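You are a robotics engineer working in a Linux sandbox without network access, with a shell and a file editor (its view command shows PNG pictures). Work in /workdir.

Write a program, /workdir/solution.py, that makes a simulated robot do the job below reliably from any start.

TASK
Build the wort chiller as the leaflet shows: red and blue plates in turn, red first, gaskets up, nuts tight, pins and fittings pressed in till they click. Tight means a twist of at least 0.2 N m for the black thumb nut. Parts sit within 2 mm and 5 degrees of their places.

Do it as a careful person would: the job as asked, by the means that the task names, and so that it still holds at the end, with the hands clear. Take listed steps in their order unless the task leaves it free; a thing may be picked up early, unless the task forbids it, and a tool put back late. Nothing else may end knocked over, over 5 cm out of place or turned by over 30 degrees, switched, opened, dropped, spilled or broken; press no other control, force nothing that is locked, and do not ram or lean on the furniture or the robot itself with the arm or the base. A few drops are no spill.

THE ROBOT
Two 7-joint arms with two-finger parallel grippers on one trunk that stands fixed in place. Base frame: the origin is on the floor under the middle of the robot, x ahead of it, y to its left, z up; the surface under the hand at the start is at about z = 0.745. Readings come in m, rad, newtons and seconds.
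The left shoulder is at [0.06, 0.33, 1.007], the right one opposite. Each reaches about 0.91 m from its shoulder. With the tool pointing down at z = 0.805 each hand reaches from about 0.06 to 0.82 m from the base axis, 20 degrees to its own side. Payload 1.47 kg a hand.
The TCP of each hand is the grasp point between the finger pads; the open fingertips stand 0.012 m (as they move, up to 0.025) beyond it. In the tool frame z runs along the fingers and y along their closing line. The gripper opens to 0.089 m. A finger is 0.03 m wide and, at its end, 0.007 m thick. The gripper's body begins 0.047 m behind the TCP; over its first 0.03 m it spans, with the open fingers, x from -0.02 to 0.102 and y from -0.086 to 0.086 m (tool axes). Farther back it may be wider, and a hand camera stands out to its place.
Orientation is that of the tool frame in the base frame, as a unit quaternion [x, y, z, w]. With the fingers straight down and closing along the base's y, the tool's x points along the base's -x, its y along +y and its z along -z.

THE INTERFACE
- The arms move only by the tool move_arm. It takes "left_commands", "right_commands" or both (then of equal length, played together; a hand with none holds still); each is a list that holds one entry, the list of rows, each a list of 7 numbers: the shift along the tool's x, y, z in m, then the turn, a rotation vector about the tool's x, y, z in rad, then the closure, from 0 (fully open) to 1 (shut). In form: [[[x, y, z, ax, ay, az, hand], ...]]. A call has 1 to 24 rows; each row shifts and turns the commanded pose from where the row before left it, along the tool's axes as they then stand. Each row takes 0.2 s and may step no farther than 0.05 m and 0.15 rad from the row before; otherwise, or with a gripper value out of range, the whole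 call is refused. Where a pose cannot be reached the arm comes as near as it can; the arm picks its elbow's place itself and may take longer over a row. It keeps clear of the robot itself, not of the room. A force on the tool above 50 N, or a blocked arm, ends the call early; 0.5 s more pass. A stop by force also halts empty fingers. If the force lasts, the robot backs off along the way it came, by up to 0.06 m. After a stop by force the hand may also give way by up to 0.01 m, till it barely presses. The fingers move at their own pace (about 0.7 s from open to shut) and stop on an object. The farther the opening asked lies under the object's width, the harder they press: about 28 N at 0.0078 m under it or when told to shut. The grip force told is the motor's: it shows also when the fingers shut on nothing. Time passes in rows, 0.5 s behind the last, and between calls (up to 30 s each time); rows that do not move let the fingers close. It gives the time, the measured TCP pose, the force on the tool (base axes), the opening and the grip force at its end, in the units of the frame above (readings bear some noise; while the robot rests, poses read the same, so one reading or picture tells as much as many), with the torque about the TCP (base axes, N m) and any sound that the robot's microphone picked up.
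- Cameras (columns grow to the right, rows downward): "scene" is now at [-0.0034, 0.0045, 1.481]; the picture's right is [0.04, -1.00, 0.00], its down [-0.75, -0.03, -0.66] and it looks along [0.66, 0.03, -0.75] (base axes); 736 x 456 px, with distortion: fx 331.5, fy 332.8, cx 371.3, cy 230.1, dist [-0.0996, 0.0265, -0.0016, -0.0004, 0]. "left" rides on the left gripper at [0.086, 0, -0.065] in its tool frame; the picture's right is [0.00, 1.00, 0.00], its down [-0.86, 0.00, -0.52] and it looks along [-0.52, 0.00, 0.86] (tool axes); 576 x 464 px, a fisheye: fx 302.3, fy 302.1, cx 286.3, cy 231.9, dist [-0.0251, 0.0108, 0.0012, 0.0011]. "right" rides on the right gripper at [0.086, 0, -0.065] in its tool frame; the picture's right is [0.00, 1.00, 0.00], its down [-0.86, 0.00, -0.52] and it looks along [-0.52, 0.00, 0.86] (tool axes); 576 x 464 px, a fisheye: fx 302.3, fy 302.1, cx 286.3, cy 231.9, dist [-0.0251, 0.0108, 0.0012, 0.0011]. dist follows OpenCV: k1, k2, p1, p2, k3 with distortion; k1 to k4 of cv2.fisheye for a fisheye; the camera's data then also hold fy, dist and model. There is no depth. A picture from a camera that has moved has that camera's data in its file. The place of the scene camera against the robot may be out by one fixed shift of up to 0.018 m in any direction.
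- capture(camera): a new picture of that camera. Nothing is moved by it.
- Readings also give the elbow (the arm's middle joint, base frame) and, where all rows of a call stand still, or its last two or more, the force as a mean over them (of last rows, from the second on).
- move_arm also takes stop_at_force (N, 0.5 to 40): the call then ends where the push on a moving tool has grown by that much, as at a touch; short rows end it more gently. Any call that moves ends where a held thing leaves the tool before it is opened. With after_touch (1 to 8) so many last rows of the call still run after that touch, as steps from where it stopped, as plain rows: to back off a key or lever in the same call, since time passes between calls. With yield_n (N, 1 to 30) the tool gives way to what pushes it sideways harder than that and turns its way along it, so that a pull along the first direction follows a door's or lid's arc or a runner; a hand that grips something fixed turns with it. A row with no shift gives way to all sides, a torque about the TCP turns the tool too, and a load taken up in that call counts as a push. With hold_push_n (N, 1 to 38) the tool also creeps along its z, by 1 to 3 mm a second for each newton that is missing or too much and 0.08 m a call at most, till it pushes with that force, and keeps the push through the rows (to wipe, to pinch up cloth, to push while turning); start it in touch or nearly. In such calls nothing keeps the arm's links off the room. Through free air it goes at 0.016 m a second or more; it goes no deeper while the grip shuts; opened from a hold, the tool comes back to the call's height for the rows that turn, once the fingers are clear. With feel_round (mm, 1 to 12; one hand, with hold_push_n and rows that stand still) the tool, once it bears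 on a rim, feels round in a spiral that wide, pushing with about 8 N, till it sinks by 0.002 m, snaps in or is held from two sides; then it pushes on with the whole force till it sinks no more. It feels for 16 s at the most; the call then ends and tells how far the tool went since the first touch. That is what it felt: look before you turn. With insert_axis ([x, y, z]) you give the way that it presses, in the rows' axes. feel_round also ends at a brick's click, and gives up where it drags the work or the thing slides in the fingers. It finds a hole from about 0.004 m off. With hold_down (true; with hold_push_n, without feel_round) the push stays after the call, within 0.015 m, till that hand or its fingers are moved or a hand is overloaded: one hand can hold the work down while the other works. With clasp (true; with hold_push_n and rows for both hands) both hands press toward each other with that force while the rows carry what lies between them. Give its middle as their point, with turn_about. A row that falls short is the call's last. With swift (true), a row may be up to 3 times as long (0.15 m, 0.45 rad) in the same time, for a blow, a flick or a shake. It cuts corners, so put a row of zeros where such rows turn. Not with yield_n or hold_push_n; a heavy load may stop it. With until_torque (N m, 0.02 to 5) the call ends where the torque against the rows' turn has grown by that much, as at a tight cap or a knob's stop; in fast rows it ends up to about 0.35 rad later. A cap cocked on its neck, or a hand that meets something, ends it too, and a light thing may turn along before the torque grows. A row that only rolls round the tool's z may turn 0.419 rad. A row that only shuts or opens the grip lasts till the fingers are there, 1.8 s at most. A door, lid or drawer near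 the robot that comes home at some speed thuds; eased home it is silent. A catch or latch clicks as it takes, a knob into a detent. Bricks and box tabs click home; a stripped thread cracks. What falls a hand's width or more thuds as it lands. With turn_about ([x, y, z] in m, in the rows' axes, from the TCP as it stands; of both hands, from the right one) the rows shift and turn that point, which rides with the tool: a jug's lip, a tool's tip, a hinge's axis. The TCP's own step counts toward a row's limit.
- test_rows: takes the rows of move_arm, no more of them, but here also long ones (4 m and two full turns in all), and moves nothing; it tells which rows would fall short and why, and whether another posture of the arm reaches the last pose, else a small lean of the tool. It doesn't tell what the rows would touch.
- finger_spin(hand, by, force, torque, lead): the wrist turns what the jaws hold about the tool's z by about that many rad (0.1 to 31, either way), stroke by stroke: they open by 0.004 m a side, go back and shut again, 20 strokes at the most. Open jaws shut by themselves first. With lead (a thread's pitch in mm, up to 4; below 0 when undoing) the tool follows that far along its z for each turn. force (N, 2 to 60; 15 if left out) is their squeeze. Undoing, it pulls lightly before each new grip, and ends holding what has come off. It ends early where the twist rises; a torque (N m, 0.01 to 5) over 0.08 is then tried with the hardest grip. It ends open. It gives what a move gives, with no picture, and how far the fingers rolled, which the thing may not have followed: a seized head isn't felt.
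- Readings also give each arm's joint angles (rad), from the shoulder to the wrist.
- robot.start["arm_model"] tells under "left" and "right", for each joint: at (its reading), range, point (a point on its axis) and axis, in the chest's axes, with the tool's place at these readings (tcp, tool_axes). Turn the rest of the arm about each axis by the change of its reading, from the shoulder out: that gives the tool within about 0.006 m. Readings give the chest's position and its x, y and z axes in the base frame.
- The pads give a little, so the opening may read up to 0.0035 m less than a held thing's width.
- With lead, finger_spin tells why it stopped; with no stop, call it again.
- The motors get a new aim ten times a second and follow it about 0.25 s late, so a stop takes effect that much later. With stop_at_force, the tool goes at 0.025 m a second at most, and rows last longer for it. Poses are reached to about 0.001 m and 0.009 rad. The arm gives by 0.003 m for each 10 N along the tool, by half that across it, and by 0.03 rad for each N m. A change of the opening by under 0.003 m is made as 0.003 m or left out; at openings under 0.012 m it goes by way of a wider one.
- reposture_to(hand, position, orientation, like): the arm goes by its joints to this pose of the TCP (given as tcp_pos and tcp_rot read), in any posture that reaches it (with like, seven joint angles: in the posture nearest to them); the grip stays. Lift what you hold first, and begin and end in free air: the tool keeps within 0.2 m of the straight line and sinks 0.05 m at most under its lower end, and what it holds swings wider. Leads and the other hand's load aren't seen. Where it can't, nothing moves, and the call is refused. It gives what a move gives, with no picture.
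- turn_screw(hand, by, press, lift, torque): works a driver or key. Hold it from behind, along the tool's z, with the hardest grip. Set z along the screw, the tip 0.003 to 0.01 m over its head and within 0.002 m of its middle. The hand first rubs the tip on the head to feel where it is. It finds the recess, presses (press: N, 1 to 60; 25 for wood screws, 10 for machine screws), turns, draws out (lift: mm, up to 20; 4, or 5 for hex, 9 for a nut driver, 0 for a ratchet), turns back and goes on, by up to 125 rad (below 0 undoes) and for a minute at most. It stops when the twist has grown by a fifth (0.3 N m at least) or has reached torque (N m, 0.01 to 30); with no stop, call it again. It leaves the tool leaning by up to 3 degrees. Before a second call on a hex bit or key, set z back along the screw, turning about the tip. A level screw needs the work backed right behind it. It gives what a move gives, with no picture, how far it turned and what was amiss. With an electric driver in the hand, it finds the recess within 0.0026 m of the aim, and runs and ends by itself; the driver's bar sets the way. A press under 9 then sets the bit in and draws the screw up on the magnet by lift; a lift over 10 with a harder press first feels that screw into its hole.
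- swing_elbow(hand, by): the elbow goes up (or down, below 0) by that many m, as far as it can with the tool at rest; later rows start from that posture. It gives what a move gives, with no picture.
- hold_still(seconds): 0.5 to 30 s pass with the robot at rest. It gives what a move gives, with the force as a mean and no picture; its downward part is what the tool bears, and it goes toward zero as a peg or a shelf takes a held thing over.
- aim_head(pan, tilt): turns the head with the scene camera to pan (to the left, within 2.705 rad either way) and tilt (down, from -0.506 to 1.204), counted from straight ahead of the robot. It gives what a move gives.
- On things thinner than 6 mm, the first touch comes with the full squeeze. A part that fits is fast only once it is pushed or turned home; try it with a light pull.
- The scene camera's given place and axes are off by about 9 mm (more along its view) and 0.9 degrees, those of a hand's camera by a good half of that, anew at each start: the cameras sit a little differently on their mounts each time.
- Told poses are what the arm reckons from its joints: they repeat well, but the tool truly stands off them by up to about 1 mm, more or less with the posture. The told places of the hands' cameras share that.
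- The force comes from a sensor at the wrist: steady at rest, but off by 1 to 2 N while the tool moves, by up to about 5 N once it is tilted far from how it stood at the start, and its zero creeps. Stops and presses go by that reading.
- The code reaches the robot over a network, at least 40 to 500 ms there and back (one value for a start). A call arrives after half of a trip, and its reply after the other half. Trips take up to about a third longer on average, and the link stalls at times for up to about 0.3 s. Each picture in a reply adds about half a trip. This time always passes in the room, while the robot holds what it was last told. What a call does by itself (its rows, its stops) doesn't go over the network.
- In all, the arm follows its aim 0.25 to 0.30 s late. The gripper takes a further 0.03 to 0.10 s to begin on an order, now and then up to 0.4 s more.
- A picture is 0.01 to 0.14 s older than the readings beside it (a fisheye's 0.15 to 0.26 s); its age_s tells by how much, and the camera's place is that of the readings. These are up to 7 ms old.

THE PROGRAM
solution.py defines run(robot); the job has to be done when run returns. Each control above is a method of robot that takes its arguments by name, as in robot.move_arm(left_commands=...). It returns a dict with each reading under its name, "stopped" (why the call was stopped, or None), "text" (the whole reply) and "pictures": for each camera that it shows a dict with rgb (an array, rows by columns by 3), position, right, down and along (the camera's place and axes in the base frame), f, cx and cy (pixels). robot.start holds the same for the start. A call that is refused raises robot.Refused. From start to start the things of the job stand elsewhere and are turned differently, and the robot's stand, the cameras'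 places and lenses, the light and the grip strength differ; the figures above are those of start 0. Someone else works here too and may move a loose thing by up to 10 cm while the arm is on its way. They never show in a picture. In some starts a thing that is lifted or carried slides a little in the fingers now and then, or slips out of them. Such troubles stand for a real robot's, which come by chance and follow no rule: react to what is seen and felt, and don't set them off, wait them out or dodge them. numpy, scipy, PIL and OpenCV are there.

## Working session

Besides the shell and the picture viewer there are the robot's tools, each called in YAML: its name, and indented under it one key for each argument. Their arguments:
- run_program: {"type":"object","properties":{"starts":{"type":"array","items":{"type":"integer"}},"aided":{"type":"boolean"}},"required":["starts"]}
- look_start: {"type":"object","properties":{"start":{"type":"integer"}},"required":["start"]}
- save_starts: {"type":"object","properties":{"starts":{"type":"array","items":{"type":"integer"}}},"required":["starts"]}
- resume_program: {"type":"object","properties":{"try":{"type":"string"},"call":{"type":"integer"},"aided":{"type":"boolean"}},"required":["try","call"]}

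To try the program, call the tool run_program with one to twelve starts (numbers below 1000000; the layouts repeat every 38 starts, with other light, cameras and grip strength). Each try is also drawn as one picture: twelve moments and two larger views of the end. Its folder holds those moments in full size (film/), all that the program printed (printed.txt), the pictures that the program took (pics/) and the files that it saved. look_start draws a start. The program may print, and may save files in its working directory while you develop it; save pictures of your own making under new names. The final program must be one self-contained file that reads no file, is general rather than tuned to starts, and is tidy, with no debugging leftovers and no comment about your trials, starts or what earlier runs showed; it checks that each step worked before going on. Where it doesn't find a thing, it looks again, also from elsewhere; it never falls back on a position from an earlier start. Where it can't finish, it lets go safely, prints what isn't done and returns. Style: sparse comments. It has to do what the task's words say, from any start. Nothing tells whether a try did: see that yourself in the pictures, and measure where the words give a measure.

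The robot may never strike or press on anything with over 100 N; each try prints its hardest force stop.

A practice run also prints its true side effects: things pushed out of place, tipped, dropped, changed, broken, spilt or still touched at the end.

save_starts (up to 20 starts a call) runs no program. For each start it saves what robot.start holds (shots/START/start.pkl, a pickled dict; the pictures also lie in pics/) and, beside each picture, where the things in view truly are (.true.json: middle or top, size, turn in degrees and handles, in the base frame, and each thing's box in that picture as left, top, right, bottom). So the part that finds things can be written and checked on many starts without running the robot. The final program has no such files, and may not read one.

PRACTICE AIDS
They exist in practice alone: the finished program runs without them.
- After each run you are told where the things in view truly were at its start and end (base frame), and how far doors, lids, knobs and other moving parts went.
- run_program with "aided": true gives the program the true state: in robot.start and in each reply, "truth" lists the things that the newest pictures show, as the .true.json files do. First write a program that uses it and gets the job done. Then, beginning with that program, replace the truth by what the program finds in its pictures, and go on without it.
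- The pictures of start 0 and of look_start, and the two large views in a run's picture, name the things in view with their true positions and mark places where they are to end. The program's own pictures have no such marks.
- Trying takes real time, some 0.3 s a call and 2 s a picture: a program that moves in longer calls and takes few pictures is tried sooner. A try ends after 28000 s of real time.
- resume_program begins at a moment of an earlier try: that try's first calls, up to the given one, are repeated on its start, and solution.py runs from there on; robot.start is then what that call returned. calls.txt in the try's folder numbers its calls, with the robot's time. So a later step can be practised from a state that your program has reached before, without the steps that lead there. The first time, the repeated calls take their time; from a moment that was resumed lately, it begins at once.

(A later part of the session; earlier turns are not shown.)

```bash
cd /workdir/dev; cat p3b_search.py p3c_hunt.py p4_motion.py p5_bench.py
```

```text
# ---------------------------------------------------------------- searching for things

OUTLINE = -1
# kind: height of its foot over the table, height of the face looked at (mm), turns to try (degrees), cues
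LOOKS = {
    'table': (0, 0, np.arange(0, 180, 2.5), [OUTLINE, WHITE]),
    'base': (0, 24, range(0, 180, 4), [OUTLINE, HOLE]), 'cover': (0, 8, range(0, 180, 4), [OUTLINE, RED, BLUE]),
    'red plate': (15, 4, range(0, 180, 4), [RED]), 'blue plate': (15, 4, range(0, 180, 4), [BLUE]),
    'holder': (0, 24, range(0, 360, 6), [WOOD]), 'nut': (0, 13, [0], [BLACK]),
    'red fitting': (0, 13, [0], [RED]), 'blue fitting': (0, 13, [0], [BLUE]),
}


def edge_field(image, scale):
    """Edge strength along the doubled angle of the gradient, so that light and dark sides count alike."""
    gx, gy = (cv2.Sobel(image, cv2.CV_32F, *d) / scale for d in ((1, 0), (0, 1)))
    size = np.hypot(gx, gy) + 1e-6
    return np.dstack([gx * gx - gy * gy, 2 * gx * gy]) * (np.minimum(size, 1) / size ** 2)[..., None]


def cue_map(colours, cue, bright):
    r, g, b = np.moveaxis(colours / (colours.mean(-1, keepdims=True) + 25), -1, 0)
    grey = colours.mean(-1)
    if cue == OUTLINE:
        return edge_field(grey, 0.8 * (cv2.blur(grey, (3, 3)) + 20))
    if cue == HOLE:
        value = (1 - grey / (cv2.blur(grey, (11, 11)) + 5) - 0.1) / 0.3
    elif cue == STEEL:
        value = (cv2.morphologyEx(grey, cv2.MORPH_GRADIENT, np.ones((3, 3))) / (grey + 20) - 0.1) / 0.15 - 4 * np.abs(r - b)
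    elif cue == WHITE:
        value = (colours.max(-1) / bright - 0.55) / 0.3
    elif cue == BLACK:
        light = colours.max(-1)
        value = (0.8 - light / (cv2.morphologyEx(light, cv2.MORPH_CLOSE, np.ones((19, 19))) + 1)) / 0.25 - 4 * np.abs(r - b)
    else:
        value = {RED: r - g - 1.3 * np.maximum(g - b, 0) - 0.06, BLUE: np.minimum(b - g, 0.6 * (b - r)) - 0.14,
                 WOOD: np.minimum(g - b, 2 * (g - b) - 0.7 * (r - g)) - 0.1, BRASS: g - b - np.abs(r - g) - 0.1}[cue] / 0.15
    return np.clip(value, 0, 1)[..., None]


def grid(half, cell):
    x, y = np.meshgrid(*(np.arange(-int(h / cell), int(h / cell) + 1) * cell for h in half))
    return np.stack([x, y, 0 * x], -1)


@cache
def templates(kind, cell):
    """What the cues of a thing look like from above, at each of its turns."""
    _, _, turns, cues = LOOKS[kind]
    part = Part(kind, Pose())
    points = grid([part.radius + 0.008 if len(turns) > 1 else 0.02] * 2, cell / 2)
    eye = UP * 100
    top = cast(eye, unit(points.reshape(-1, 3) - eye), [part])[1].reshape(points.shape[:2])
    middle, size = len(top) // 2, len(top) // 4
    result = []
    for yaw in np.radians(turns):
        c, s = 2 * np.cos(yaw), 2 * np.sin(yaw)
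        turn = np.array([[c, s, middle - size * (c + s)], [-s, c, middle - size * (c - s)]])
        draw = lambda mask: cv2.warpAffine(cv2.GaussianBlur(mask.astype(np.float32), (0, 0), 1), turn,
                                           (2 * size + 1,) * 2, flags=cv2.WARP_INVERSE_MAP | cv2.INTER_LINEAR)
        layers = []
        for cue in cues:
            if cue == OUTLINE:
                layer = edge_field(draw(top != NONE), 4)
                layers.append(layer / norm(layer).sum())
            else:
                own, near = draw(top == cue), draw(cv2.dilate(np.uint8(top == cue), np.ones((13, 13))))
                layers.append((own / own.sum() - (near - own) / (near - own).sum())[..., None])
        result.append((yaw, np.dstack(layers) / len(cues)))
    return result


def nearest(views, part, count=3):
    centre = part.pose((0, 0, 0.01))
    return sorted((v for v in views if v.shows(centre)[0]), key=lambda v: norm(v.pose.p - centre))[:count]


def candidates(views, kind, region, half, count, cell=2 * MM):
    """The best matches of a thing in a region of the table, each as (score, part)."""
    foot, face, _, cues = LOOKS[kind]
    level = TABLE_Z + foot * MM
    points = Pose((*region.p[:2], level + face * MM), region.R)(grid(half, cell))
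    total, weight = 0, 1e-3
    for view in views:
        colours, shown = view.overhead(points)
        trust = (shown * np.minimum(0.3 / norm(points - view.pose.p), 2) ** 3)[..., None]
        total = total + trust * np.dstack([cue_map(colours, cue, view.bright) for cue in cues])
        weight = weight + trust
    layers = np.float32(total / weight)
    options = templates(kind, cell)
    scores = np.array([sum(cv2.filter2D(layers[..., k], -1, t[..., k], borderType=cv2.BORDER_CONSTANT)
                           for k in range(t.shape[2])) for _, t in options])
    best, found = scores.max(0), []
    for _ in range(count):
        i = np.unravel_index(best.argmax(), best.shape)
        yaw = region.yaw + options[scores[:, i[0], i[1]].argmax()][0]
        found.append((best[i], Part(kind, flat(*points[i][:2], level, yaw))))
        best[norm(points - points[i]) < min(0.05, 1.2 * found[-1][1].radius)] = -1
    return found
# ---------------------------------------------------------------- searching for a part that may lie any way

# the tilts (degrees) at which the small parts come to rest
BODIES = {'nut': (0, 48, 90, 180), 'fitting': (0, 90), 'thermometer': (0, 30, 58, 90, 180)}
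CELL = 2.5 * MM


def family(kind):
    return kind.split()[-1]


def telltales(kind):
    """The cues that give a part away, each with points of the part that bear it."""
    shape = SHAPES[kind]
    if family(kind) in BODIES:
        return {shape[0].material: shape[0].centre[None]}
    marks = {}
    for solid in [s for s in shape if s.material in (RED, BLUE, BRASS)]:
        along = np.diag(solid.half)[solid.half.argmax()] * (0.6 if solid.round else 1)
        marks.setdefault(solid.material, []).extend(np.linspace(-along, along, int(norm(along) / 0.008) + 3) + solid.centre)
    return {cue: np.array(points) for cue, points in marks.items()}


def evidence(views, cue, points, known):
    """How strongly the pictures show a cue at a block of points, where the known things don't account for it."""
    masked = [Part(p.kind, p.pose, shape) for p in known if (shape := [s for s in p.shape if cue in (s.material, STEEL)])]
    total, count = 0, 0
    for view in views:
        colours, shown = view.overhead(points.reshape(-1, *points.shape[2:]), masked)
        total, count = total + shown * cue_map(colours, cue, view.bright)[..., 0], count + shown
    return (total / np.maximum(count, 2)).reshape(points.shape[:3])


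def tilted(rng, count, spread):
    turns = Rotation.from_rotvec(rng.normal(size=(count, 3)) * np.reshape(spread, (-1, 1)) * [1, 1, 0])
    return (turns * Rotation.from_rotvec(np.outer(rng.uniform(-PI, PI, count), UP))).as_matrix()


def hunt(views, kind, around, known, table, count=4):
    """The poses near a place that fit a part's cues best, by random climbing; each as (score, pose)."""
    marks, rng = telltales(kind), np.random.default_rng(0)
    half = min(0.11 + Part(kind, Pose()).radius, 0.19)
    points = grid((half, half), CELL) + [*around[:2], TABLE_Z] + np.arange(56)[:, None, None, None] * CELL * UP
    on_table = table.distance(points[0].reshape(-1, 3)).reshape(points.shape[1:3]) < (0.002 if kind in ROUND else 0.07)
    sharp = {cue: evidence(views, cue, points, known) * on_table for cue in marks}
    blur = 4 if kind == 'thermometer' else 2 if family(kind) in BODIES else 1.5
    soft = {cue: gaussian_filter(v, blur) for cue, v in sharp.items()}

    def score(p, R, volumes):
        values = []
        for cue, local in marks.items():
            index = (local @ R.swapaxes(-1, -2) + p[..., None, :] - points[0, 0, 0]) / CELL
            values.append(map_coordinates(volumes[cue], np.moveaxis(index, -1, 0)[::-1], order=1).mean(-1))
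        return np.mean(values, axis=0)

    cue, local = next(iter(marks.items()))
    odds, n = soft[cue].ravel().astype(float) ** 3 + 1e-12, 40000
    R = tilted(rng, n, rng.choice([0, 1, 2] if kind == 'pin' else [0, 0.15, 0.4], n))
    p = points.reshape(-1, 3)[rng.choice(len(odds), n, p=odds / odds.sum())] - (R @ rng.choice(local, n)[..., None])[..., 0]
    best = np.argsort(-score(p, R, soft))[:400 if len(local) > 1 else n // 2:1 if len(local) > 1 else 50]
    p, R = p[best], R[best]
    for step in range(12):
        size = 0.8 ** step * np.linspace(0, 1, 16)[:, None, None]
        ps = p + 6 * MM * size * rng.normal(size=(16, len(p), 3))
        Rs = Rotation.from_rotvec((0.15 * size * rng.normal(size=ps.shape)).reshape(-1, 3)).as_matrix().reshape(16, -1, 3, 3) @ R
        scores = score(ps, Rs, soft if step < 6 or len(local) == 1 else sharp)
        best = scores.argmax(0), np.arange(len(p))
        p, R, scores = ps[best], Rs[best], scores[best]
    middles, found = p + R @ local.mean(0), []
    for _ in range(count):
        k = scores.argmax()
        if scores[k] > 0.12:
            found.append((scores[k], Pose(p[k], R[k])))
        scores[norm(middles - middles[k]) < 0.015] = 0
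    return found


def rested(part, known, limit=1.):
    """The part, moved up or down till it stands on what is beneath it."""
    eye = part.middle + 8 * MM * UP
    drop = part.outline()[:, 2].min() - max(eye[2] - cast(eye, -UP[None], known)[0][0], TABLE_Z)
    part.pose = part.pose.raised(-drop * (abs(drop) < limit))
    return part


def lies(kind, pose, known):
    """The ways in which a part may lie about the rough pose that was found for it."""
    centre = SHAPES[kind][0].centre
    about = lambda R: Part(kind, Pose(pose(centre) - R @ centre, R))
    if kind == 'pin':
        yaw = np.arctan2(pose.R[1, 2], pose.R[0, 2]) + PI * (pose.R[2, 2] < 0)
        turns = [(yaw, tilt) for tilt in (0, PI / 2, min(pose.tilt, PI - pose.tilt))]
    elif family(kind) in BODIES:
        turns = [(yaw, tilt) for tilt in np.radians(BODIES[family(kind)])
                 for yaw in np.arange(0, 2 * PI, PI / 6 if np.sin(tilt) > 0.1 else 7)]
    else:
        return [about(pose.R @ exp_rot(turn)) for turn in np.vstack([0 * UP, 0.1 * np.eye(3), -0.1 * np.eye(3)])]
    return [rested(about(exp_rot(UP * yaw) @ exp_rot([0, tilt, 0])), known) for yaw, tilt in turns]


def pin_down(views, starts, known):
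    """The fit of a part, from several starts, that most of the pictures' edges speak for; as (support, quality, part)."""
    def weigh(part, lift, turn, reaches):
        on_end = part.kind in ROUND and abs(part.pose.R[2, 2]) > 0.999
        sigma = (4, 4, lift) + ((0, 0, 0) if on_end else (turn, turn, 8))
        good = fit(views, [part], known, sigma, reaches, flat(*part.middle))
        return (good - 0.4) * sum(len(Trace(view, part, known)) for view in views) * (1 if part.tilted else 1.1), good, part

    first, last = ((0.5, 1, (8, 4)), (0.5, 1.5)) if starts[0].kind in ROUND else ((4, 5, (12, 8, 4)), (1, 4))
    fits = sorted((weigh(part, *first) for part in starts), key=lambda f: -f[0])
    support, good, part = max((weigh(part, *last, (4, 2.5)) for _, _, part in fits[:4]), key=lambda f: f[0])
    if not part.tilted:
        part.pose = upright(part.pose)
        part.level = rested(part, known, 2 * MM).pose.p[2]
    part.stray = True
    return support, good, part
# ---------------------------------------------------------------- the arms

STRETCH = 0.644  # shoulder to wrist, with the elbow still a little bent


class Trouble(Exception):
    """A step did not work out."""


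class Hopeless(Trouble):
    """Trying again would not help."""


class Lost(Trouble):
    """A part has left the hand, or isn't where it was put."""

    def __init__(self, message, place):
        super().__init__(message)
        self.place = place


def between(a, b, t):
    return Pose(a.p + t * (b.p - a.p), a.R @ exp_rot(t * log_rot(a.R.T @ b.R)))


class Kinematics:
    def __init__(self, model, chest):
        self.at, self.range = np.array(model['at']), np.array(model['range'])
        self.points, self.axes = np.array(model['point']) + chest, unit(np.array(model['axis']))
        u, _, vt = np.linalg.svd(np.array(model['tool_axes']).T)
        self.tool = Pose(np.array(model['tcp']) + chest, u @ vt)

    def forward(self, q):
        """The tool's pose, and a point and the direction of each joint's axis."""
        R, t, points, axes = np.eye(3), np.zeros(3), np.zeros((7, 3)), np.zeros((7, 3))
        for i in range(7):
            points[i], axes[i] = R @ self.points[i] + t, R @ self.axes[i]
            R = R @ exp_rot(self.axes[i] * (q[i] - self.at[i]))
            t = points[i] - R @ self.points[i]
        return Pose(R @ self.tool.p + t, R @ self.tool.R), points, axes

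    def solve(self, goal, q, swing=0.):
        q = np.array(q, float)
        for _ in range(40):
            tool, points, axes = self.forward(q)
            error = np.r_[goal.p - tool.p, 0.3 * log_rot(goal.R @ tool.R.T), 0.1 * (swing - q[2])]
            J = np.vstack([np.cross(axes, tool.p - points).T, 0.3 * axes.T, 0.1 * np.eye(7)[2]])
            step = np.linalg.solve(J.T @ J + 1e-4 * np.eye(7), J.T @ error)
            q += step * min(1, 0.4 / np.abs(step).max())
            if np.abs(step).max() < 1e-3:
                break
        q[6] = wrap(q[6])
        inside = (q > self.range[:, 0] + 0.08).all() and (q < self.range[:, 1] - 0.08).all()
        return q if inside and norm(error[:6]) < 2e-3 and norm(points[5] - points[0]) < STRETCH else None

    def links(self, q):
        """The tool's pose, and points along the arm's middle line."""
        tool, points, _ = self.forward(q)
        chain = np.vstack([points[[3, 5, 6]], tool((0, 0, -0.15))])
        return tool, np.vstack([np.linspace(a, b, 4) for a, b in zip(chain, chain[1:])])


class Arm:
    def __init__(self, robot, side):
        self.robot, self.side, self.sign = robot, side, 1 if side == 'left' else -1
        self.kin = Kinematics(robot.start['arm_model'][side], np.array(robot.start['chest position']))
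        self.shoulder = self.kin.points[0]
        self.closure, self.mount, self.clicked = 0., NOMINAL_MOUNT, False
        self.load, self.hold, self.first_hold, self.origin, self.seat = None, None, None, None, None
        self.width, self.last_view = 0, None
        self.read(robot.start)

    def read(self, reply, aim=None):
        get = lambda name: np.array(reply[f'{self.side}_{name}'], float)
        self.pose = Pose(get('tcp_pos'), Rotation.from_quat(get('tcp_rot')).as_matrix())
        self.q, self.force, self.gap = get('joint angles'), get('contact_force'), float(get('finger_gap'))
        text, self.stopped = reply['text'], reply['stopped']
        self.clicked |= 'heard' in text and ('snap' in text or 'click' in text)
        self.aim = self.pose if aim is None or self.stopped or 'short' in text else aim
        if self.load:
            self.load.pose = self.pose @ self.hold
            if self.closure == 1 and (self.gap < self.width - 3 * MM or 'left the tool' in text):
                lost, self.load = self.load, None
                raise Lost(f'the {lost.kind} slipped out of the hand', lost.middle)

    @property
    def inward(self):
        return unit((self.shoulder - self.pose.p) * [1, 1, 0])

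    def bearing(self, point):
        return np.arctan2(*(point - self.shoulder)[1::-1])

    def posture(self, goal):
        if norm(goal((0, 0, -0.247)) - self.shoulder) > STRETCH + 0.08:
            return None
        bearing = self.bearing(goal.p)
        return self.kin.solve(goal, [self.sign * -bearing, 0.4, 0, 1.6, 0, 1.0, self.sign * wrap(heading(goal) - bearing)])

    def send(self, rows, **options):
        rows = [[float(v) for v in row] for row in rows]
        return self.robot.move_arm(**{f'{self.side}_commands': [rows]}, **options)

    def move(self, *goals, gap=None, step=0.04, **options):
        """Goes through the poses on straight lines; the fingers go to the gap on the way."""
        if gap is not None:
            self.closure = 1 - gap / FULL_GAP
        path = [self.aim]
        for goal in goals:
            last = path[-1]
            n = int(max(norm(goal.p - last.p) / step, norm(log_rot(last.R.T @ goal.R)) / 0.13)) + 1
            path += [between(last, goal, (i + 1) / n) for i in range(n)]
        for i in range(0, len(path) - 1, 24):
            piece = path[i:i + 25]
            steps = [a.inv() @ b for a, b in zip(piece, piece[1:])]
            self.read(self.send([[*s.p, *log_rot(s.R), self.closure] for s in steps], **options), piece[-1])
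            if self.stopped:
                break
        return not self.stopped

    def grip(self, gap):
        self.closure = 1 - gap / FULL_GAP
        self.read(self.send([[0, 0, 0, 0, 0, 0, self.closure]]), self.aim)

    def roll(self, by, gap, rise=0., **options):
        """Sets the fingers, then turns the tool about its own axis."""
        self.closure = 1 - gap / FULL_GAP
        n = int(abs(by) / 0.415) + 1
        rows = [[0] * 6] + [[*(rise * self.pose.R[2]), 0, 0, 0]] * bool(rise) + [[0, 0, 0, 0, 0, by / n]] * n + [[0] * 6]
        self.read(self.send([row + [self.closure] for row in rows], **options))

    def lower(self, depth, force, **options):
        return self.move(self.aim.raised(-depth), stop_at_force=force, **options)

    def press(self, limit, depth):
        """Pushes down step by step till it clicks; the steps lean against the arm's sideways give."""
        floor = self.pose.p[2] - depth
        self.rest()
        zero = self.force * [1, 1, 0]
        for _ in range(14):
            if self.clicked or self.stopped or self.force[2] > limit or self.pose.p[2] < floor:
                break
            sideways = np.clip(0.2 * (self.force * [1, 1, 0] - zero), -1, 1) + self.inward * (self.force[2] > 2)
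            goal = self.aim.shifted((sideways - 3.5 * UP) * MM)
            self.move(goal, goal, goal)
        force = self.force[2]
        self.move(between(self.aim, self.pose, 0.9))
        return force

    def settle(self, goal):
        """Goes to the goal, and once more if the tool has come to rest beside it."""
        self.move(goal)
        self.rest()
        error = (goal.p - self.pose.p) * [1, 1, 0]
        if norm(error) > 0.9 * MM:
            self.move(self.aim.shifted(0.6 * error))

    def jump(self, goal, q):
        self.read(self.robot.reposture_to(hand=self.side, position=goal.p.tolist(), like=q.tolist(),
                                          orientation=Rotation.from_matrix(goal.R).as_quat().tolist()), goal)

    def rest(self, seconds=0.5):
        self.read(self.robot.hold_still(seconds=seconds), self.aim)

    def look(self):
        self.rest()
        self.last_view = self.view(self.robot.capture(camera=self.side))
        return self.last_view

    def preview(self, tool):
        view = copy(self.last_view)
        view.tool, view.mount, view.gap = tool, self.mount, self.gap
        return view

    def view(self, reply):
        data = reply['pictures'][self.side]
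        return View(data, Pose(self.pose.p, told_pose(data).R @ NOMINAL_MOUNT.R.T), self.mount, self.gap)
# ---------------------------------------------------------------- the table and the ways over it

CRUISE = TABLE_Z + 0.11


class Bench:
    """What stands on the table, and how the arms get about over it."""

    def __init__(self, robot):
        self.robot, self.arms = robot, [Arm(robot, side) for side in ('left', 'right')]
        self.desk, self.active, self.seat, self.cruise = None, None, None, CRUISE
        self.loose, self.built, self.fixed = [], [], []

    @property
    def things(self):
        return self.loose + self.built + self.fixed

    @property
    def table(self):
        return self.desk.pose

    def room(self, points):
        """Distance from the walls at the table's left and back, and from the leaflet that leans there."""
        x, y, z = self.table.inv()(points).T
        leaflet = np.maximum(0.9 * (0.065 + 0.45 * z - x), np.abs(y) - 0.25)
        return np.min([0.534 - y, 0.6 + y, 0.3 - x, leaflet], axis=0)

    def clearance(self, points, ignore=(), radius=0.):
        least = self.room(points).min()
        low = points[points[:, 2] < self.cruise + 0.02 + radius]
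        for part in self.things + [self.desk]:
            near = low[norm(low - part.pose.p) < part.radius + 0.02 + radius]
            if len(near) and part not in ignore:
                least = min(least, part.distance(near).min())
        return least - radius

    def bulk(self, arm):
        points = hand_points(round(arm.gap / MM), 10 * MM)
        return np.vstack([points, arm.hold(skin(arm.load.shape, 10 * MM))]) if arm.load else points

    def aloft(self, arm, pose, rise=0.):
        lowest = pose(self.bulk(arm))[:, 2].min()
        inward = unit((arm.shoulder - pose.p) * [1, 1, 0])
        return pose.raised(max(self.cruise + rise - lowest, 0)).shifted(0.5 * rise * inward)

    def swing_is_free(self, arm, first, last):
        bulk, gaps = self.bulk(arm), []
        for q in np.linspace(first, last, 16):
            tool, links = arm.kin.links(q)
            points = tool(bulk)
            gaps.append(min(self.room(points).min(), self.clearance(links, radius=0.055), self.clearance(points) + 0.008,
                            points[:, 2].min() - (self.cruise - 0.025)))
        return min(gaps) > min(0.015, gaps[0] - 0.003, gaps[-1] - 0.003)

    def swing(self, arm, goal):
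        """Goes by the joints to a pose over the goal, on a way that has been checked."""
        for rise in (0, 0.025, 0.06, 0.11):
            start, end = self.aloft(arm, arm.aim, rise), self.aloft(arm, goal, rise)
            first, last = arm.kin.solve(start, arm.q, arm.q[2]), arm.posture(end)
            if first is not None and last is not None and self.swing_is_free(arm, first, last):
                if norm(start.p - arm.aim.p) > MM:
                    arm.move(self.aloft(arm, arm.aim), start)
                try:
                    arm.jump(end, last)
                    return not arm.stopped
                except self.robot.Refused:
                    continue
        return False

    def rise(self, arm):
        arm.aim = arm.pose
        arm.move(self.aloft(arm, arm.pose))

    def parking(self, arm):
        ahead = self.table.R[:, 0]
        return Pose(arm.shoulder + 0.33 * ahead, pointing(self.table.yaw))

    def park(self, arm):
        if not self.swing(arm, self.parking(arm)):
            raise Trouble(f'the {arm.side} arm has no free way back')

    def travel(self, arm, goal):
        if self.active not in (arm, None):
            self.park(self.active)
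        self.active = arm
        if not self.swing(arm, goal):
            self.park(arm)
            if not self.swing(arm, goal):
                raise Trouble(f'the {arm.side} arm has no free way')
        if norm(goal.p - arm.aim.p) > MM and not arm.move(self.aloft(arm, goal), goal):
            raise Trouble(f'the {arm.side} hand met something on its way')

    def find_table(self, views):
        _, desk = candidates(views, 'table', flat(0.5, 0, 0), (0.9, 1.2), 1, cell=10 * MM)[0]
        refine([(v, desk) for v in views], [], [Freedom(desk.pose, (20, 20, 0, 0, 0, 3), [(desk, 'pose')])], (12, 8, 5))
        ahead = desk.pose.R[:, 0] @ desk.pose.p > 0
        self.desk = Part('table', flat(*desk.pose.p[:2], TABLE_Z, desk.pose.yaw + (0 if ahead else PI)))

    def tour(self, turn=0.):
        """Pictures of each half of the table from several sides."""
        views = {arm: [] for arm in self.arms}
        for side, arms in ((-1, self.arms[::-1]), (1, self.arms)):
            for x, y, z, azimuth, gap in ((-.18, .03, .18, 0, FULL_GAP), (-.15, .2, .15, -90, FULL_GAP),
                                          (-.12, .33, .17, 0, FULL_GAP), (-.15, .31, .15, 80, .05),
                                          (-.15, .27, .16, 140, .025)):
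                goal = self.table @ Pose((x, side * y, z), pointing(side * np.radians(azimuth) + turn))
                arm = next((a for a in arms if a.posture(self.aloft(a, goal)) is not None and not a.load), None)
                if arm:
                    self.travel(arm, self.aloft(arm, goal))
                    if abs(arm.gap - gap) > 3 * MM:
                        arm.grip(gap)
                    views[arm].append(arm.look())
        return views
```

```bash
cd /workdir/dev; cat p6_stock.py p7_hands.py
```

```text
# ---------------------------------------------------------------- keeping track of the parts

STOCK = {'red plate': 4, 'blue plate': 4, 'cover': 1, 'base': 1, 'holder': 1, 'thermometer': 1, 'pin': 2, 'nut': 4,
         'red fitting': 2, 'blue fitting': 2}
SOCKETS = {'pin': [flat(-HOLDER_PITCH, 0, 6 * MM), flat(0, 0, 6 * MM)], 'thermometer': [flat(HOLDER_PITCH, 0, 28 * MM)]}
SURE, CONVINCING = 0.58, {'fitting': 0.52, 'thermometer': 0.62, 'pin': 0.66, 'nut': 0.7}


def refit(views, part, others):
    """Fits a part near where it was last seen."""
    if part.tilted:
        return fit(views, [part], others, (1.5, 1.5, 0.5, 0.7, 0.7, 1.5), frame=flat(*part.middle))
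    part.pose = flat(*part.pose.p[:2], part.level, part.pose.yaw)
    return fit(views, [part], others, (4, 4, 0.4, 0, 0, 0 if part.kind in ROUND else 3))


class Store(Bench):
    """Finds the parts, and finds them again when they have been moved or have fallen."""

    def known(self, kind):
        return [p for p in self.things + [a.load for a in self.arms if a.load] if p.kind == kind]

    def lacking(self):
        return [kind for kind, count in STOCK.items() if len(self.known(kind)) < count]

    def calibrate(self, arm, views):
        mount_by_fingers(views)
        plates = [p for kind in ('red plate', 'blue plate')
                  for score, p in candidates(views, kind, self.table @ flat(-0.09, 0, 0), (0.21, 0.53), 4) if score > 0.35]
        good = len(plates) > 1 and mount_by_plates(views, plates) > 0.8
        arm.mount = views[0].mount
        return good

    def survey(self):
        first = {arm: arm.view(self.robot.start) for arm in self.arms}
        self.find_table(list(first.values()))
        for arm in self.arms:
            self.park(arm)
        views = self.tour()
        self.arms = [arm for arm in self.arms if len(views[arm]) > 2]
        if not all([self.calibrate(arm, views[arm]) for arm in self.arms]):
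            more = self.tour(turn=0.5)
            views = {arm: views[arm] + more[arm] for arm in self.arms}
            if not all([self.calibrate(arm, views[arm]) for arm in self.arms]):
                raise Trouble('the hand cameras could not be calibrated')
        for arm in self.arms:
            first[arm].mount = arm.mount
        views = [view for arm in self.arms for view in views[arm]]
        self.find_table(views + [first[arm] for arm in self.arms])
        self.sweep(views)
        for turn in (0.5, -0.5):
            if self.lacking():
                self.sweep_again(turn)
        if self.lacking():
            raise Hopeless('not found: ' + ', '.join(self.lacking()))

    def guesses(self, views, kind, around=None):
        """Where a part may be, if it stands as it was laid out."""
        if kind in SOCKETS:
            return [Part(kind, holder.pose @ socket) for holder in self.known('holder') for socket in SOCKETS[kind]]
        region, half, count = self.table @ flat(-0.09, 0, 0), (0.215, 0.525), STOCK[kind] + 10
        if around is not None:
            region, half, count = Pose(around, self.table.R), [0.13 + Part(kind, Pose()).radius] * 2, STOCK[kind] + 4
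        found = [part for score, part in candidates(views, kind, region, half, count) if score > 0.3]
        if kind == 'holder':
            found = [Part(kind, p.pose @ flat(0, 0, 0, turn)) for p in found[:3] for turn in (0, PI)]
            found.sort(key=lambda p: -sum(refit(nearest(views, p), Part(k, p.pose @ s), []) for k in SOCKETS for s in SOCKETS[k]))
        return found

    def vacant(self, part):
        """Whether a part would be on the table here, and not inside another."""
        body = part.shape[0]
        probe = part.pose(body.centre + body.half * [0.6, 0.6, 0.2 if 'plate' in part.kind else 0.6]
                          * list(product((1, -1), repeat=3)))
        beneath = ('rest', 'holder', 'base') if part.kind in SOCKETS else ('rest',)
        return (np.abs(self.table.inv()(part.middle)[:2]) < self.desk.shape[0].half[:2]).all() and all(
            p.distance(probe).min() > 0 for p in self.things if p.kind not in beneath)

    def enter(self, part):
        {'base': self.built, 'holder': self.fixed}.get(part.kind, self.loose).append(part)
        if 'plate' in part.kind and not part.stray:
            self.fixed.append(Part('rest', flat(*part.pose.p[:2], part.level, part.pose.yaw)))

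    def forget(self, part):
        self.loose, self.built, self.fixed = ([p for p in parts if p is not part]
                                              for parts in (self.loose, self.built, self.fixed))

    def confirm(self, views, part):
        """Fits a part where it was last seen; it is struck off the list if the pictures don't show it there."""
        before = part.pose
        if refit(views, part, self.things) > SURE - 0.08:
            return True
        self.forget(part)
        part.pose = before
        return False

    def recheck(self, views, around, radius):
        """Makes sure that the things in plain view round a place are still where they were."""
        for part in self.known('holder') + list(self.loose):
            others = [p for p in self.things if p is not part]
            marks = part.pose(skin(part.shape[:1], 1)[1::2] + UP * 2 * MM)
            seen = [v for v in nearest(views, part) if v.shows(marks, others).all()]
            if seen and not part.tilted and norm((part.pose.p - around)[:2]) < radius:
                self.confirm(seen, part)

    def look_at(self, point, count=3):
        """Pictures of a place from above, from different sides."""
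        options = []
        for arm in sorted(self.arms, key=lambda a: (a.load is not None, norm(a.shoulder - point))):
            for turn, back in product((0, 1.2, -1.2, 2.4), (0, 0.05, 0.1, 0.18)):
                goal = Pose((*point[:2], TABLE_Z + 0.16), pointing(arm.bearing(point) + turn, 2 * back))
                goal = self.aloft(arm, goal.shifted(-back * unit((point - arm.shoulder) * [1, 1, 0])))
                if (arm, turn) not in [o[:2] for o in options] and arm.posture(goal) is not None \
                        and self.room(goal(self.bulk(arm))).min() > 0.01:
                    options.append((arm, turn, goal))
        views = []
        for arm, _, goal in options[:count]:
            self.travel(arm, goal)
            if not arm.load and arm.gap < 0.08:
                arm.grip(FULL_GAP)
            views.append(arm.look())
        return views

    def hunt(self, views, kind, around):
        buried = [p for p in self.built if 'plate' in p.kind][:-1]
        return hunt(views, kind, around, [p for p in self.things if p not in buried], self.desk, 6 if kind in ROUND else 3)

    def fly_high(self, hidden):
        """Sets the height of the ways over what lies about, and higher while a big part may lie anywhere."""
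        tops = [p.outline()[:, 2].max() + 0.02 for p in self.loose if p.stray]
        self.cruise = max([CRUISE + 0.045 * (hidden and any(kind not in ROUND for kind in self.lacking()))] + tops)

    def search(self, around, seat=None):
        """Looks at a place from three sides for the missing parts, however they may lie."""
        self.fly_high(bool(self.built))
        views = self.look_at(around)
        self.recheck(views, around, 0.2)
        for kind in self.lacking() if views else ():
            starts = [[part] for part in self.guesses(views, kind, around) if self.vacant(part)][:4]
            if kind in ('base', 'holder'):
                fits = [(0, refit(views, part, self.things), part) for part, in starts]
            else:
                starts += [lies(kind, pose, self.things) for _, pose in self.hunt(views, kind, around)]
                starts += [[Part(kind, seat.raised(z * MM)) for z in range(-3, 20, 3)]] if seat else []
                fits = sorted((pin_down(views, parts, self.things) for parts in starts), key=lambda f: -f[0])
            for _, good, part in fits:
                if good > CONVINCING.get(family(kind), 0.72) and kind in self.lacking() and self.vacant(part):
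                    self.enter(part)
        self.fly_high(False)

    def sweep(self, views):
        """Enters the missing parts that pictures of the whole table show, and looks closer where they only hint."""
        hints = []
        for kind in self.lacking():
            for part in self.guesses(views, kind):
                if kind in self.lacking() and self.vacant(part):
                    hints.append(Part(kind, part.pose))
                    if refit(nearest(views, part), part, self.things) > SURE + 0.2 * bool(self.built[1:]):
                        self.enter(part)
        places = [self.table((x, y, 0)) for x in (-0.2, 0) for y in (-0.42, -0.21, 0, 0.21, 0.42)]
        for kind in self.lacking():
            traces = [found for place in places if kind not in ('base', 'holder')
                      for found in self.hunt(nearest(views, Part(kind, Pose(place)), 4), kind, place)[:2]]
            leads = [Part(kind, pose) for _, pose in sorted(traces, key=lambda found: -found[0])]
            own = [p for p in hints if p.kind == kind and self.vacant(p)]
            visited = []
            for place in [p.middle for p in own[:1] + leads[:3] + own[1:3]]:
                if kind in self.lacking() and all(norm(place - other) > 0.05 for other in visited):
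                    visited.append(place)
                    self.search(place)

    def sweep_again(self, turn):
        self.fly_high(bool(self.built))
        views = [view for own in self.tour(turn).values() for view in own]
        self.recheck(views, self.table.p, 1)
        self.sweep(views)
        self.fly_high(False)
# ---------------------------------------------------------------- taking parts, and setting them down

# width in the grip, opening on the way there, height of the fingertips over the part's foot (mm)
GRIPS = {'pin': (8, 24, 31), 'plate': (52, 59, -6), 'cover': (22, 36, 13.5), 'nut': (24, 36, 4),
         'fitting': (18, 30, 7), 'thermometer': (32, 44, -1)}
LEANS = np.radians([0, 8, -6, 15, -12, 22, 30, 38])


def grip_of(part):
    width, opening, low = GRIPS[family(part.kind)]
    return np.array([width, width + 7 if part.stray else opening, low]) * MM


def grasp(part, azimuth, lean, cant=0., along=0., ease=0., reach=0.):
    """The tool's pose in the frame of a part that it holds.

    It leans along the pads and cants across them; it holds the part off its middle by along,
    less deep by ease, and past its axis by reach."""
    width, _, low = grip_of(part)
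    R = pointing(azimuth, lean) @ exp_rot([cant, 0, 0])
    height = 0.014 * abs(np.sin(lean)) + reach * abs(np.cos(lean))
    z = low + ease + height - abs(cant) * width / 2 if R[2, 2] < 0.01 else part.top - 3.5 * MM - height
    return Pose((along * np.cos(azimuth), 0, z) + R[:, 2] * (reach - fingertip(width)), R)


def styles(part, turning=False):
    """The kinds of grasp to try on a part, each with its drawback; turning ones stand it up from any pose."""
    if 'plate' in part.kind:
        return [(4 * abs(lean) + (lean < 0) + 25 * abs(cant) + abs(along) / 15 + 0.5 * ease, (lean, cant, along * MM, ease * MM))
                for lean, cant, along, ease in product(LEANS, (0, 0.1, -0.1), (0, -22, 22, -44, 44), (0, 4, 6.5))]
    if turning and part.tilted:
        return [(2 * abs(abs(lean) - part.pose.tilt) + 6 / reach, (lean, 0, 0, 0, reach * MM))
                for lean, reach in product(np.radians(range(-150, 151, 10)), (10, 7, 4, 2.5, 1.5))
                if abs(abs(lean) - part.pose.tilt) < 1.1 and (abs(lean) < 1.6) == (part.pose.tilt < 2.2)]
    if part.tilted and part.kind in ROUND:
        return [(4 / reach - lean, (lean, 0, 0, 0, reach * MM)) for lean, reach in product(LEANS[-3:], (9, 6, 4))
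                if part.pose.tilt - lean < 0.6 and (part.kind == 'thermometer' or part.pose.tilt < 0.6)]
    return [((8 if part.kind in ROUND else 4) * abs(lean) + (lean < 0) + 0.6 * ease, (lean, 0, 0, ease * MM))
            for lean, ease in product(LEANS, (0, 4) if part.stray else (0,))]


def grasps(part, style):
    count = 24 if part.kind in ROUND else 4 if part.kind == 'cover' else 2
    return [grasp(part, azimuth, *style) for azimuth in np.arange(count) * 2 * PI / count]


def way_out(tool):
    """Upward, but between the jaws."""
    return unit(UP - tool.R[2, 1] * tool.R[:, 1])


class Hands(Store):
    @property
    def base(self):
        return self.built[0]

    @property
    def loaded(self):
        return next((arm for arm in self.arms if arm.load), None)

    def strain(self, arm, tool, gap, part, hanging=0.):
        """How awkward a pose at a part is for an arm: infinite where it is out of reach or too tight."""
        if tool.R[2, 2] > 0.01 or norm(tool((0, 0, -0.247)) - arm.shoulder) > STRETCH + 0.08:
            return np.inf
        hand = tool(hand_points(round(gap / MM)))
        lifts = (0, 0.012, 0.03) if abs(tool.R[2, 1]) > 0.12 else (0,)
        room = min(self.clearance(hand + lift * way_out(tool), [part]) for lift in lifts)
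        q = arm.posture(tool) if room > 1.5 * MM else None
        aloft = tool.raised(max(self.cruise + 3 * MM + hanging - hand[:, 2].min(), 0))
        if q is None or abs(q[6]) > 2.9 or arm.kin.solve(aloft, q) is None:
            return np.inf
        links = arm.kin.links(q)[1]
        room = min(room, self.clearance(links, [part], 0.05))
        awkward = max(norm(links[3] - arm.shoulder) - 0.61, 0) / 0.02 + 5 * (abs(q[6]) > 2.7)
        return np.inf if room < 1.5 * MM else max(8 * MM - room, 0) / (3 * MM) + awkward

    def takes(self, arm, part, holds):
        hanging = max(grip_of(part)[2], 0) + 0.021 * (part.kind == 'thermometer')
        return [self.strain(arm, part.pose @ hold, grip_of(part)[1], part, hanging) for hold in holds]

    def ways(self, arm, part, seat, style):
        """Ways to take a part and to hold it on its seat, as (strain, grasp, turned seat)."""
        holds = grasps(part, style)
        takes, n = self.takes(arm, part, holds), len(holds)
        if min(takes) == np.inf:
            return []
        place = (self.base.pose @ seat).raised(8 * MM - style[3] if 'plate' in part.kind else 0)
        puts = [self.strain(arm, place @ hold, grip_of(part)[0] + 9 * MM, part) for hold in holds]
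        return [(takes[i] + puts[j] + 0.02 * abs(wrap(2 * PI * (j - i) / n + place.yaw - part.pose.yaw)),
                 holds[i], seat @ flat(0, 0, 0, 2 * PI * (j - i) / n))
                for i, j in product(range(n), repeat=2) if part.kind in ROUND or (i - j) % (n // 2) == 0]

    def plan(self, parts, seat):
        """The arm, part, grasp and turned seat that strain least, if there are any; the busy arm is preferred."""
        choices = [(drawback + (arm is not self.active) + 0.1 * norm(part.pose.p - arm.shoulder), arm, part, style)
                   for arm, part in product(self.arms, parts) for drawback, style in styles(part)]
        best = (np.inf,)
        for drawback, arm, part, style in sorted(choices, key=lambda choice: choice[0]):
            if drawback > best[0] - (3.2 if 'plate' in part.kind else 0.5):
                break
            options = [(cost + drawback, arm, part, *way) for cost, *way in self.ways(arm, part, seat, style)]
            best = min([best] + options, key=lambda option: option[0])
        return best[1:]

    def fetch(self, kind, seat):
        """Picks up a part for a seat on the base, a fallen one first; gives the arm and the seat as turned for it."""
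        self.seat = seat
        for turn in (0.5, -0.5) * 5:
            parts = [p for p in self.loose if p.kind == kind]
            first = [p for p in parts if p.stray] or parts
            if self.loaded and self.loaded.seat:
                return self.loaded, self.loaded.seat
            if self.loaded:
                self.search(self.set_down(self.loaded))
            elif not parts:
                self.sweep_again(turn)
                if turn < 0 and not any(p.kind == kind for p in self.loose):
                    raise Hopeless(f'a {kind} is nowhere on the table')
            elif way := self.plan(first, seat):
                self.pick(*way)
            elif not (self.shift(first[0]) or self.drag(first[0])):
                if len(first) == len(parts):
                    raise Hopeless(f'no hand can take a {kind} from where it lies')
                first[0].stray = False
        raise Trouble(f'a {kind} could not be picked up')

    def pick(self, arm, part, hold, seat=None):
        count, arm.seat = len(self.things), seat
        if not (self.approach(arm, part, hold) and self.take(arm, part, hold)) and len(self.things) < count:
            self.search(part.middle)

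    def approach(self, arm, part, hold):
        count, planned, opening = len(self.things), part.pose.p, grip_of(part)[1]
        self.travel(arm, self.aloft(arm, part.pose @ hold))
        arm.grip(opening)
        view = arm.look()
        self.recheck([view], planned, 0.16)
        if len(self.things) < count or not self.confirm([view], part) or norm(part.pose.p - planned) > 6 * MM:
            return False
        goal = part.pose @ hold
        height = part.outline()[:, 2].max() + 0.018 - goal(hand_points(round(opening / MM)))[:, 2].min()
        ready = goal.shifted(way_out(goal) * min(height, 0.06))
        if not arm.move(Pose((*ready.p[:2], max(arm.aim.p[2], ready.p[2])), ready.R), ready):
            self.rise(arm)
            self.forget(part)
            return False
        return self.confirm([arm.look()], part) and norm(part.pose.p - planned) < 8 * MM

    def take(self, arm, part, hold):
        width, opening, _ = grip_of(part)
        goal = part.pose @ hold
        ready = goal.shifted(way_out(goal) * ((arm.aim.p - goal.p) @ way_out(goal)))
        touched = not arm.move(ready, goal, stop_at_force=6)
        self.forget(part)
        if arm.pose.p[2] - goal.p[2] < 2.5 * MM:
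            if touched:
                arm.move(arm.pose.raised(1.2 * MM))
            arm.grip(0)
            if abs(arm.gap - width) < 2.5 * MM:
                arm.load, arm.hold, arm.width = part, arm.pose.inv() @ part.pose, width
                arm.hold.p[1] = 0
                arm.first_hold, arm.origin = arm.hold, None if part.stray else part.pose
                for hand in self.arms:
                    hand.clicked = False
                arm.move(arm.aim.raised(0.022), step=0.008)
                arm.move(self.aloft(arm, arm.aim))
                self.fly_high(False)
                return True
            arm.grip(opening)
        arm.move(ready)
        self.rise(arm)
        return False

    def free_places(self, part, hold):
        """Poses in which to set a part down: on its foot, or on its side if it is held from below."""
        if 'plate' in part.kind:
            return [p.pose @ flat(0, 0, 0, turn) for p in self.known('rest') for turn in (0, PI)
                    if self.clearance(p.pose(skin(part.shape[:1], 0.01) + 4 * MM * UP), [part]) > 3 * MM]
        spots = self.table(grid((0.121, 0.37), 0.03).reshape(-1, 3) - [0.11, 0, 0])
        room = np.min([p.distance(spots + 0.01 * UP) for p in self.things if p is not part], axis=0) - part.radius
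        worth, places = np.where(room > 0.01, np.minimum(room, 0.05) - 0.05 * norm(spots - self.base.pose.p), -np.inf), []
        turns = [np.eye(3)] if hold.R[2, 2] < 0.01 else [exp_rot(hold.R[:, 1] * k * PI / 2) for k in (1, -1)]
        while worth.max() > -np.inf and len(places) < 120:
            spot = spots[worth.argmax()]
            worth[norm(spots - spot) < 0.07] = -np.inf
            places += [rested(Part(part.kind, flat(*spot, yaw) @ Pose(R=R)), []).pose
                       for yaw in np.arange(12) * PI / 6 for R in turns]
        return places

    def resting_place(self, arm, part, hold, home=None):
        """The best free place for a part in this grasp, as (strain, pose); it may be let go a little over it."""
        best, places = (np.inf, None), [home] * bool(home) + self.free_places(part, hold)
        for drop, place in product((0, 4, 8), places):
            if best[0] < 2 + drop:
                break
            cost = self.strain(arm, place.raised(drop * MM) @ hold, grip_of(part)[1], part) + drop
            best = min(best, (cost, place.raised(drop * MM)), key=lambda option: option[0])
        return best

    def shift(self, part):
        """Picks up a part that lies badly, to set it down better; tells whether there was a way."""
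        options = []
        for arm, (drawback, style) in product(self.arms, styles(part, turning=True)):
            holds = [h for h in grasps(part, style) if abs((part.pose @ h).R[2, 1]) < 0.3]
            options += [(cost + drawback + 5 * abs((part.pose @ hold).R[2, 1]), arm, hold)
                        for cost, hold in zip(self.takes(arm, part, holds), holds) if cost < np.inf]
        best, tried = (np.inf,), set()
        for cost, arm, hold in sorted(options, key=lambda option: option[0]):
            key = arm, round(hold.R[2, 2], 2), round(hold.R[2, 0], 2)
            if key not in tried and cost < best[0] - 3:
                tried.add(key)
                best = min(best, (cost + self.resting_place(arm, part, hold)[0], arm, part, hold), key=lambda b: b[0])
        if best[1:]:
            self.pick(*best[1:])
        return bool(best[1:])

    def set_down(self, arm):
        """Puts the load where it came from, or on a free place; gives the place."""
        part, hold = arm.load, arm.hold.inv()
        place = self.resting_place(arm, part, hold, arm.origin)[1]
        if place is None:
            raise Trouble(f'there is no place to set the {part.kind} down')
        goal = place @ hold
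        self.travel(arm, self.aloft(arm, goal))
        arm.move(goal.raised(0.02))
        arm.move(goal.raised(-MM), stop_at_force=3)
        self.let_go(arm)
        return place.p

    def let_go(self, arm):
        arm.load = None
        arm.grip(min(arm.gap + 9 * MM, FULL_GAP))
        arm.aim = arm.pose
        arm.move(arm.aim.raised(0.02), step=0.008)
        self.rise(arm)

    def poke(self, part, points, radius):
        """An arm, and its pose with the shut fingertips on the first of the points, that suits them all."""
        best = (np.inf, None, None)
        for lean, arm, turn in product(LEANS, self.arms, np.arange(12) * PI / 6):
            drawback = 8 * abs(lean) + (lean < 0) + (arm is not self.active) + 0.2 * abs(wrap(turn))
            if drawback < best[0] - 0.5:
                R = pointing(heading(arm.pose) + turn, lean)
                tools = [Pose(point + UP * radius * abs(np.sin(lean)) - R[:, 2] * fingertip(0), R) for point in points]
                cost = drawback + max(self.strain(arm, tool, 0, part) for tool in tools)
                best = min(best, (cost, arm, tools[0]), key=lambda option: option[0])
        return best[1:]

    def drag(self, part):
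        """Draws a part into the open with the fingertips on its top; tells whether there was a way."""
        plate = 'plate' in part.kind
        body = part.pose(skin(part.shape[:1], 8 * MM) * [1, 1, 0] + 4 * MM * UP) if plate else part.outline()
        around = np.array([(x, y, 6) for x in (-16, 0, 16) for y in (-34, 34)] if plate else
                          [(30 * np.cos(a), 30 * np.sin(a), 6) for a in np.arange(12) * PI / 6]) * MM
        gap = lambda points: self.clearance(points, [part, self.desk])
        options, first = [], min(gap(body), 0) - MM
        for yaw, length in product(part.pose.yaw + np.arange(16) * PI / 8, (0.02, 0.035, 0.055, 0.085)):
            step = length * np.array([np.cos(yaw), np.sin(yaw), 0])
            end = flat(*(part.middle + step)[:2], TABLE_Z, part.pose.yaw)
            if self.desk.distance(end(around * [1.3, 1.3, 0])).max() < MM and min(
                    gap(body + t * step) for t in np.linspace(0.1, 1, 8)) > first:
                options.append((min(gap(end(around)), 0.015) + min(gap(body + step), 0.01) - 0.1 * length, step))
        eye = part.middle + 0.1 * UP
        top = eye - UP * (cast(eye, -UP[None], [part])[0][0] - 0.018 * np.sin(part.pose.tilt) * plate)
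        for _, step in sorted(options, key=lambda option: -option[0])[:6]:
            arm, touch = self.poke(part, [top, top + step], 0.016 if plate else 4 * MM)
            if arm:
                self.travel(arm, self.aloft(arm, touch))
                arm.grip(0)
                arm.move(touch.raised(0.025))
                arm.lower(0.045, 3)
                arm.move(arm.aim.shifted(step), step=4 * MM, hold_push_n=7 if plate else 4)
                self.rise(arm)
                self.forget(part)
                self.search(part.middle + step)
                return True
        return False
```

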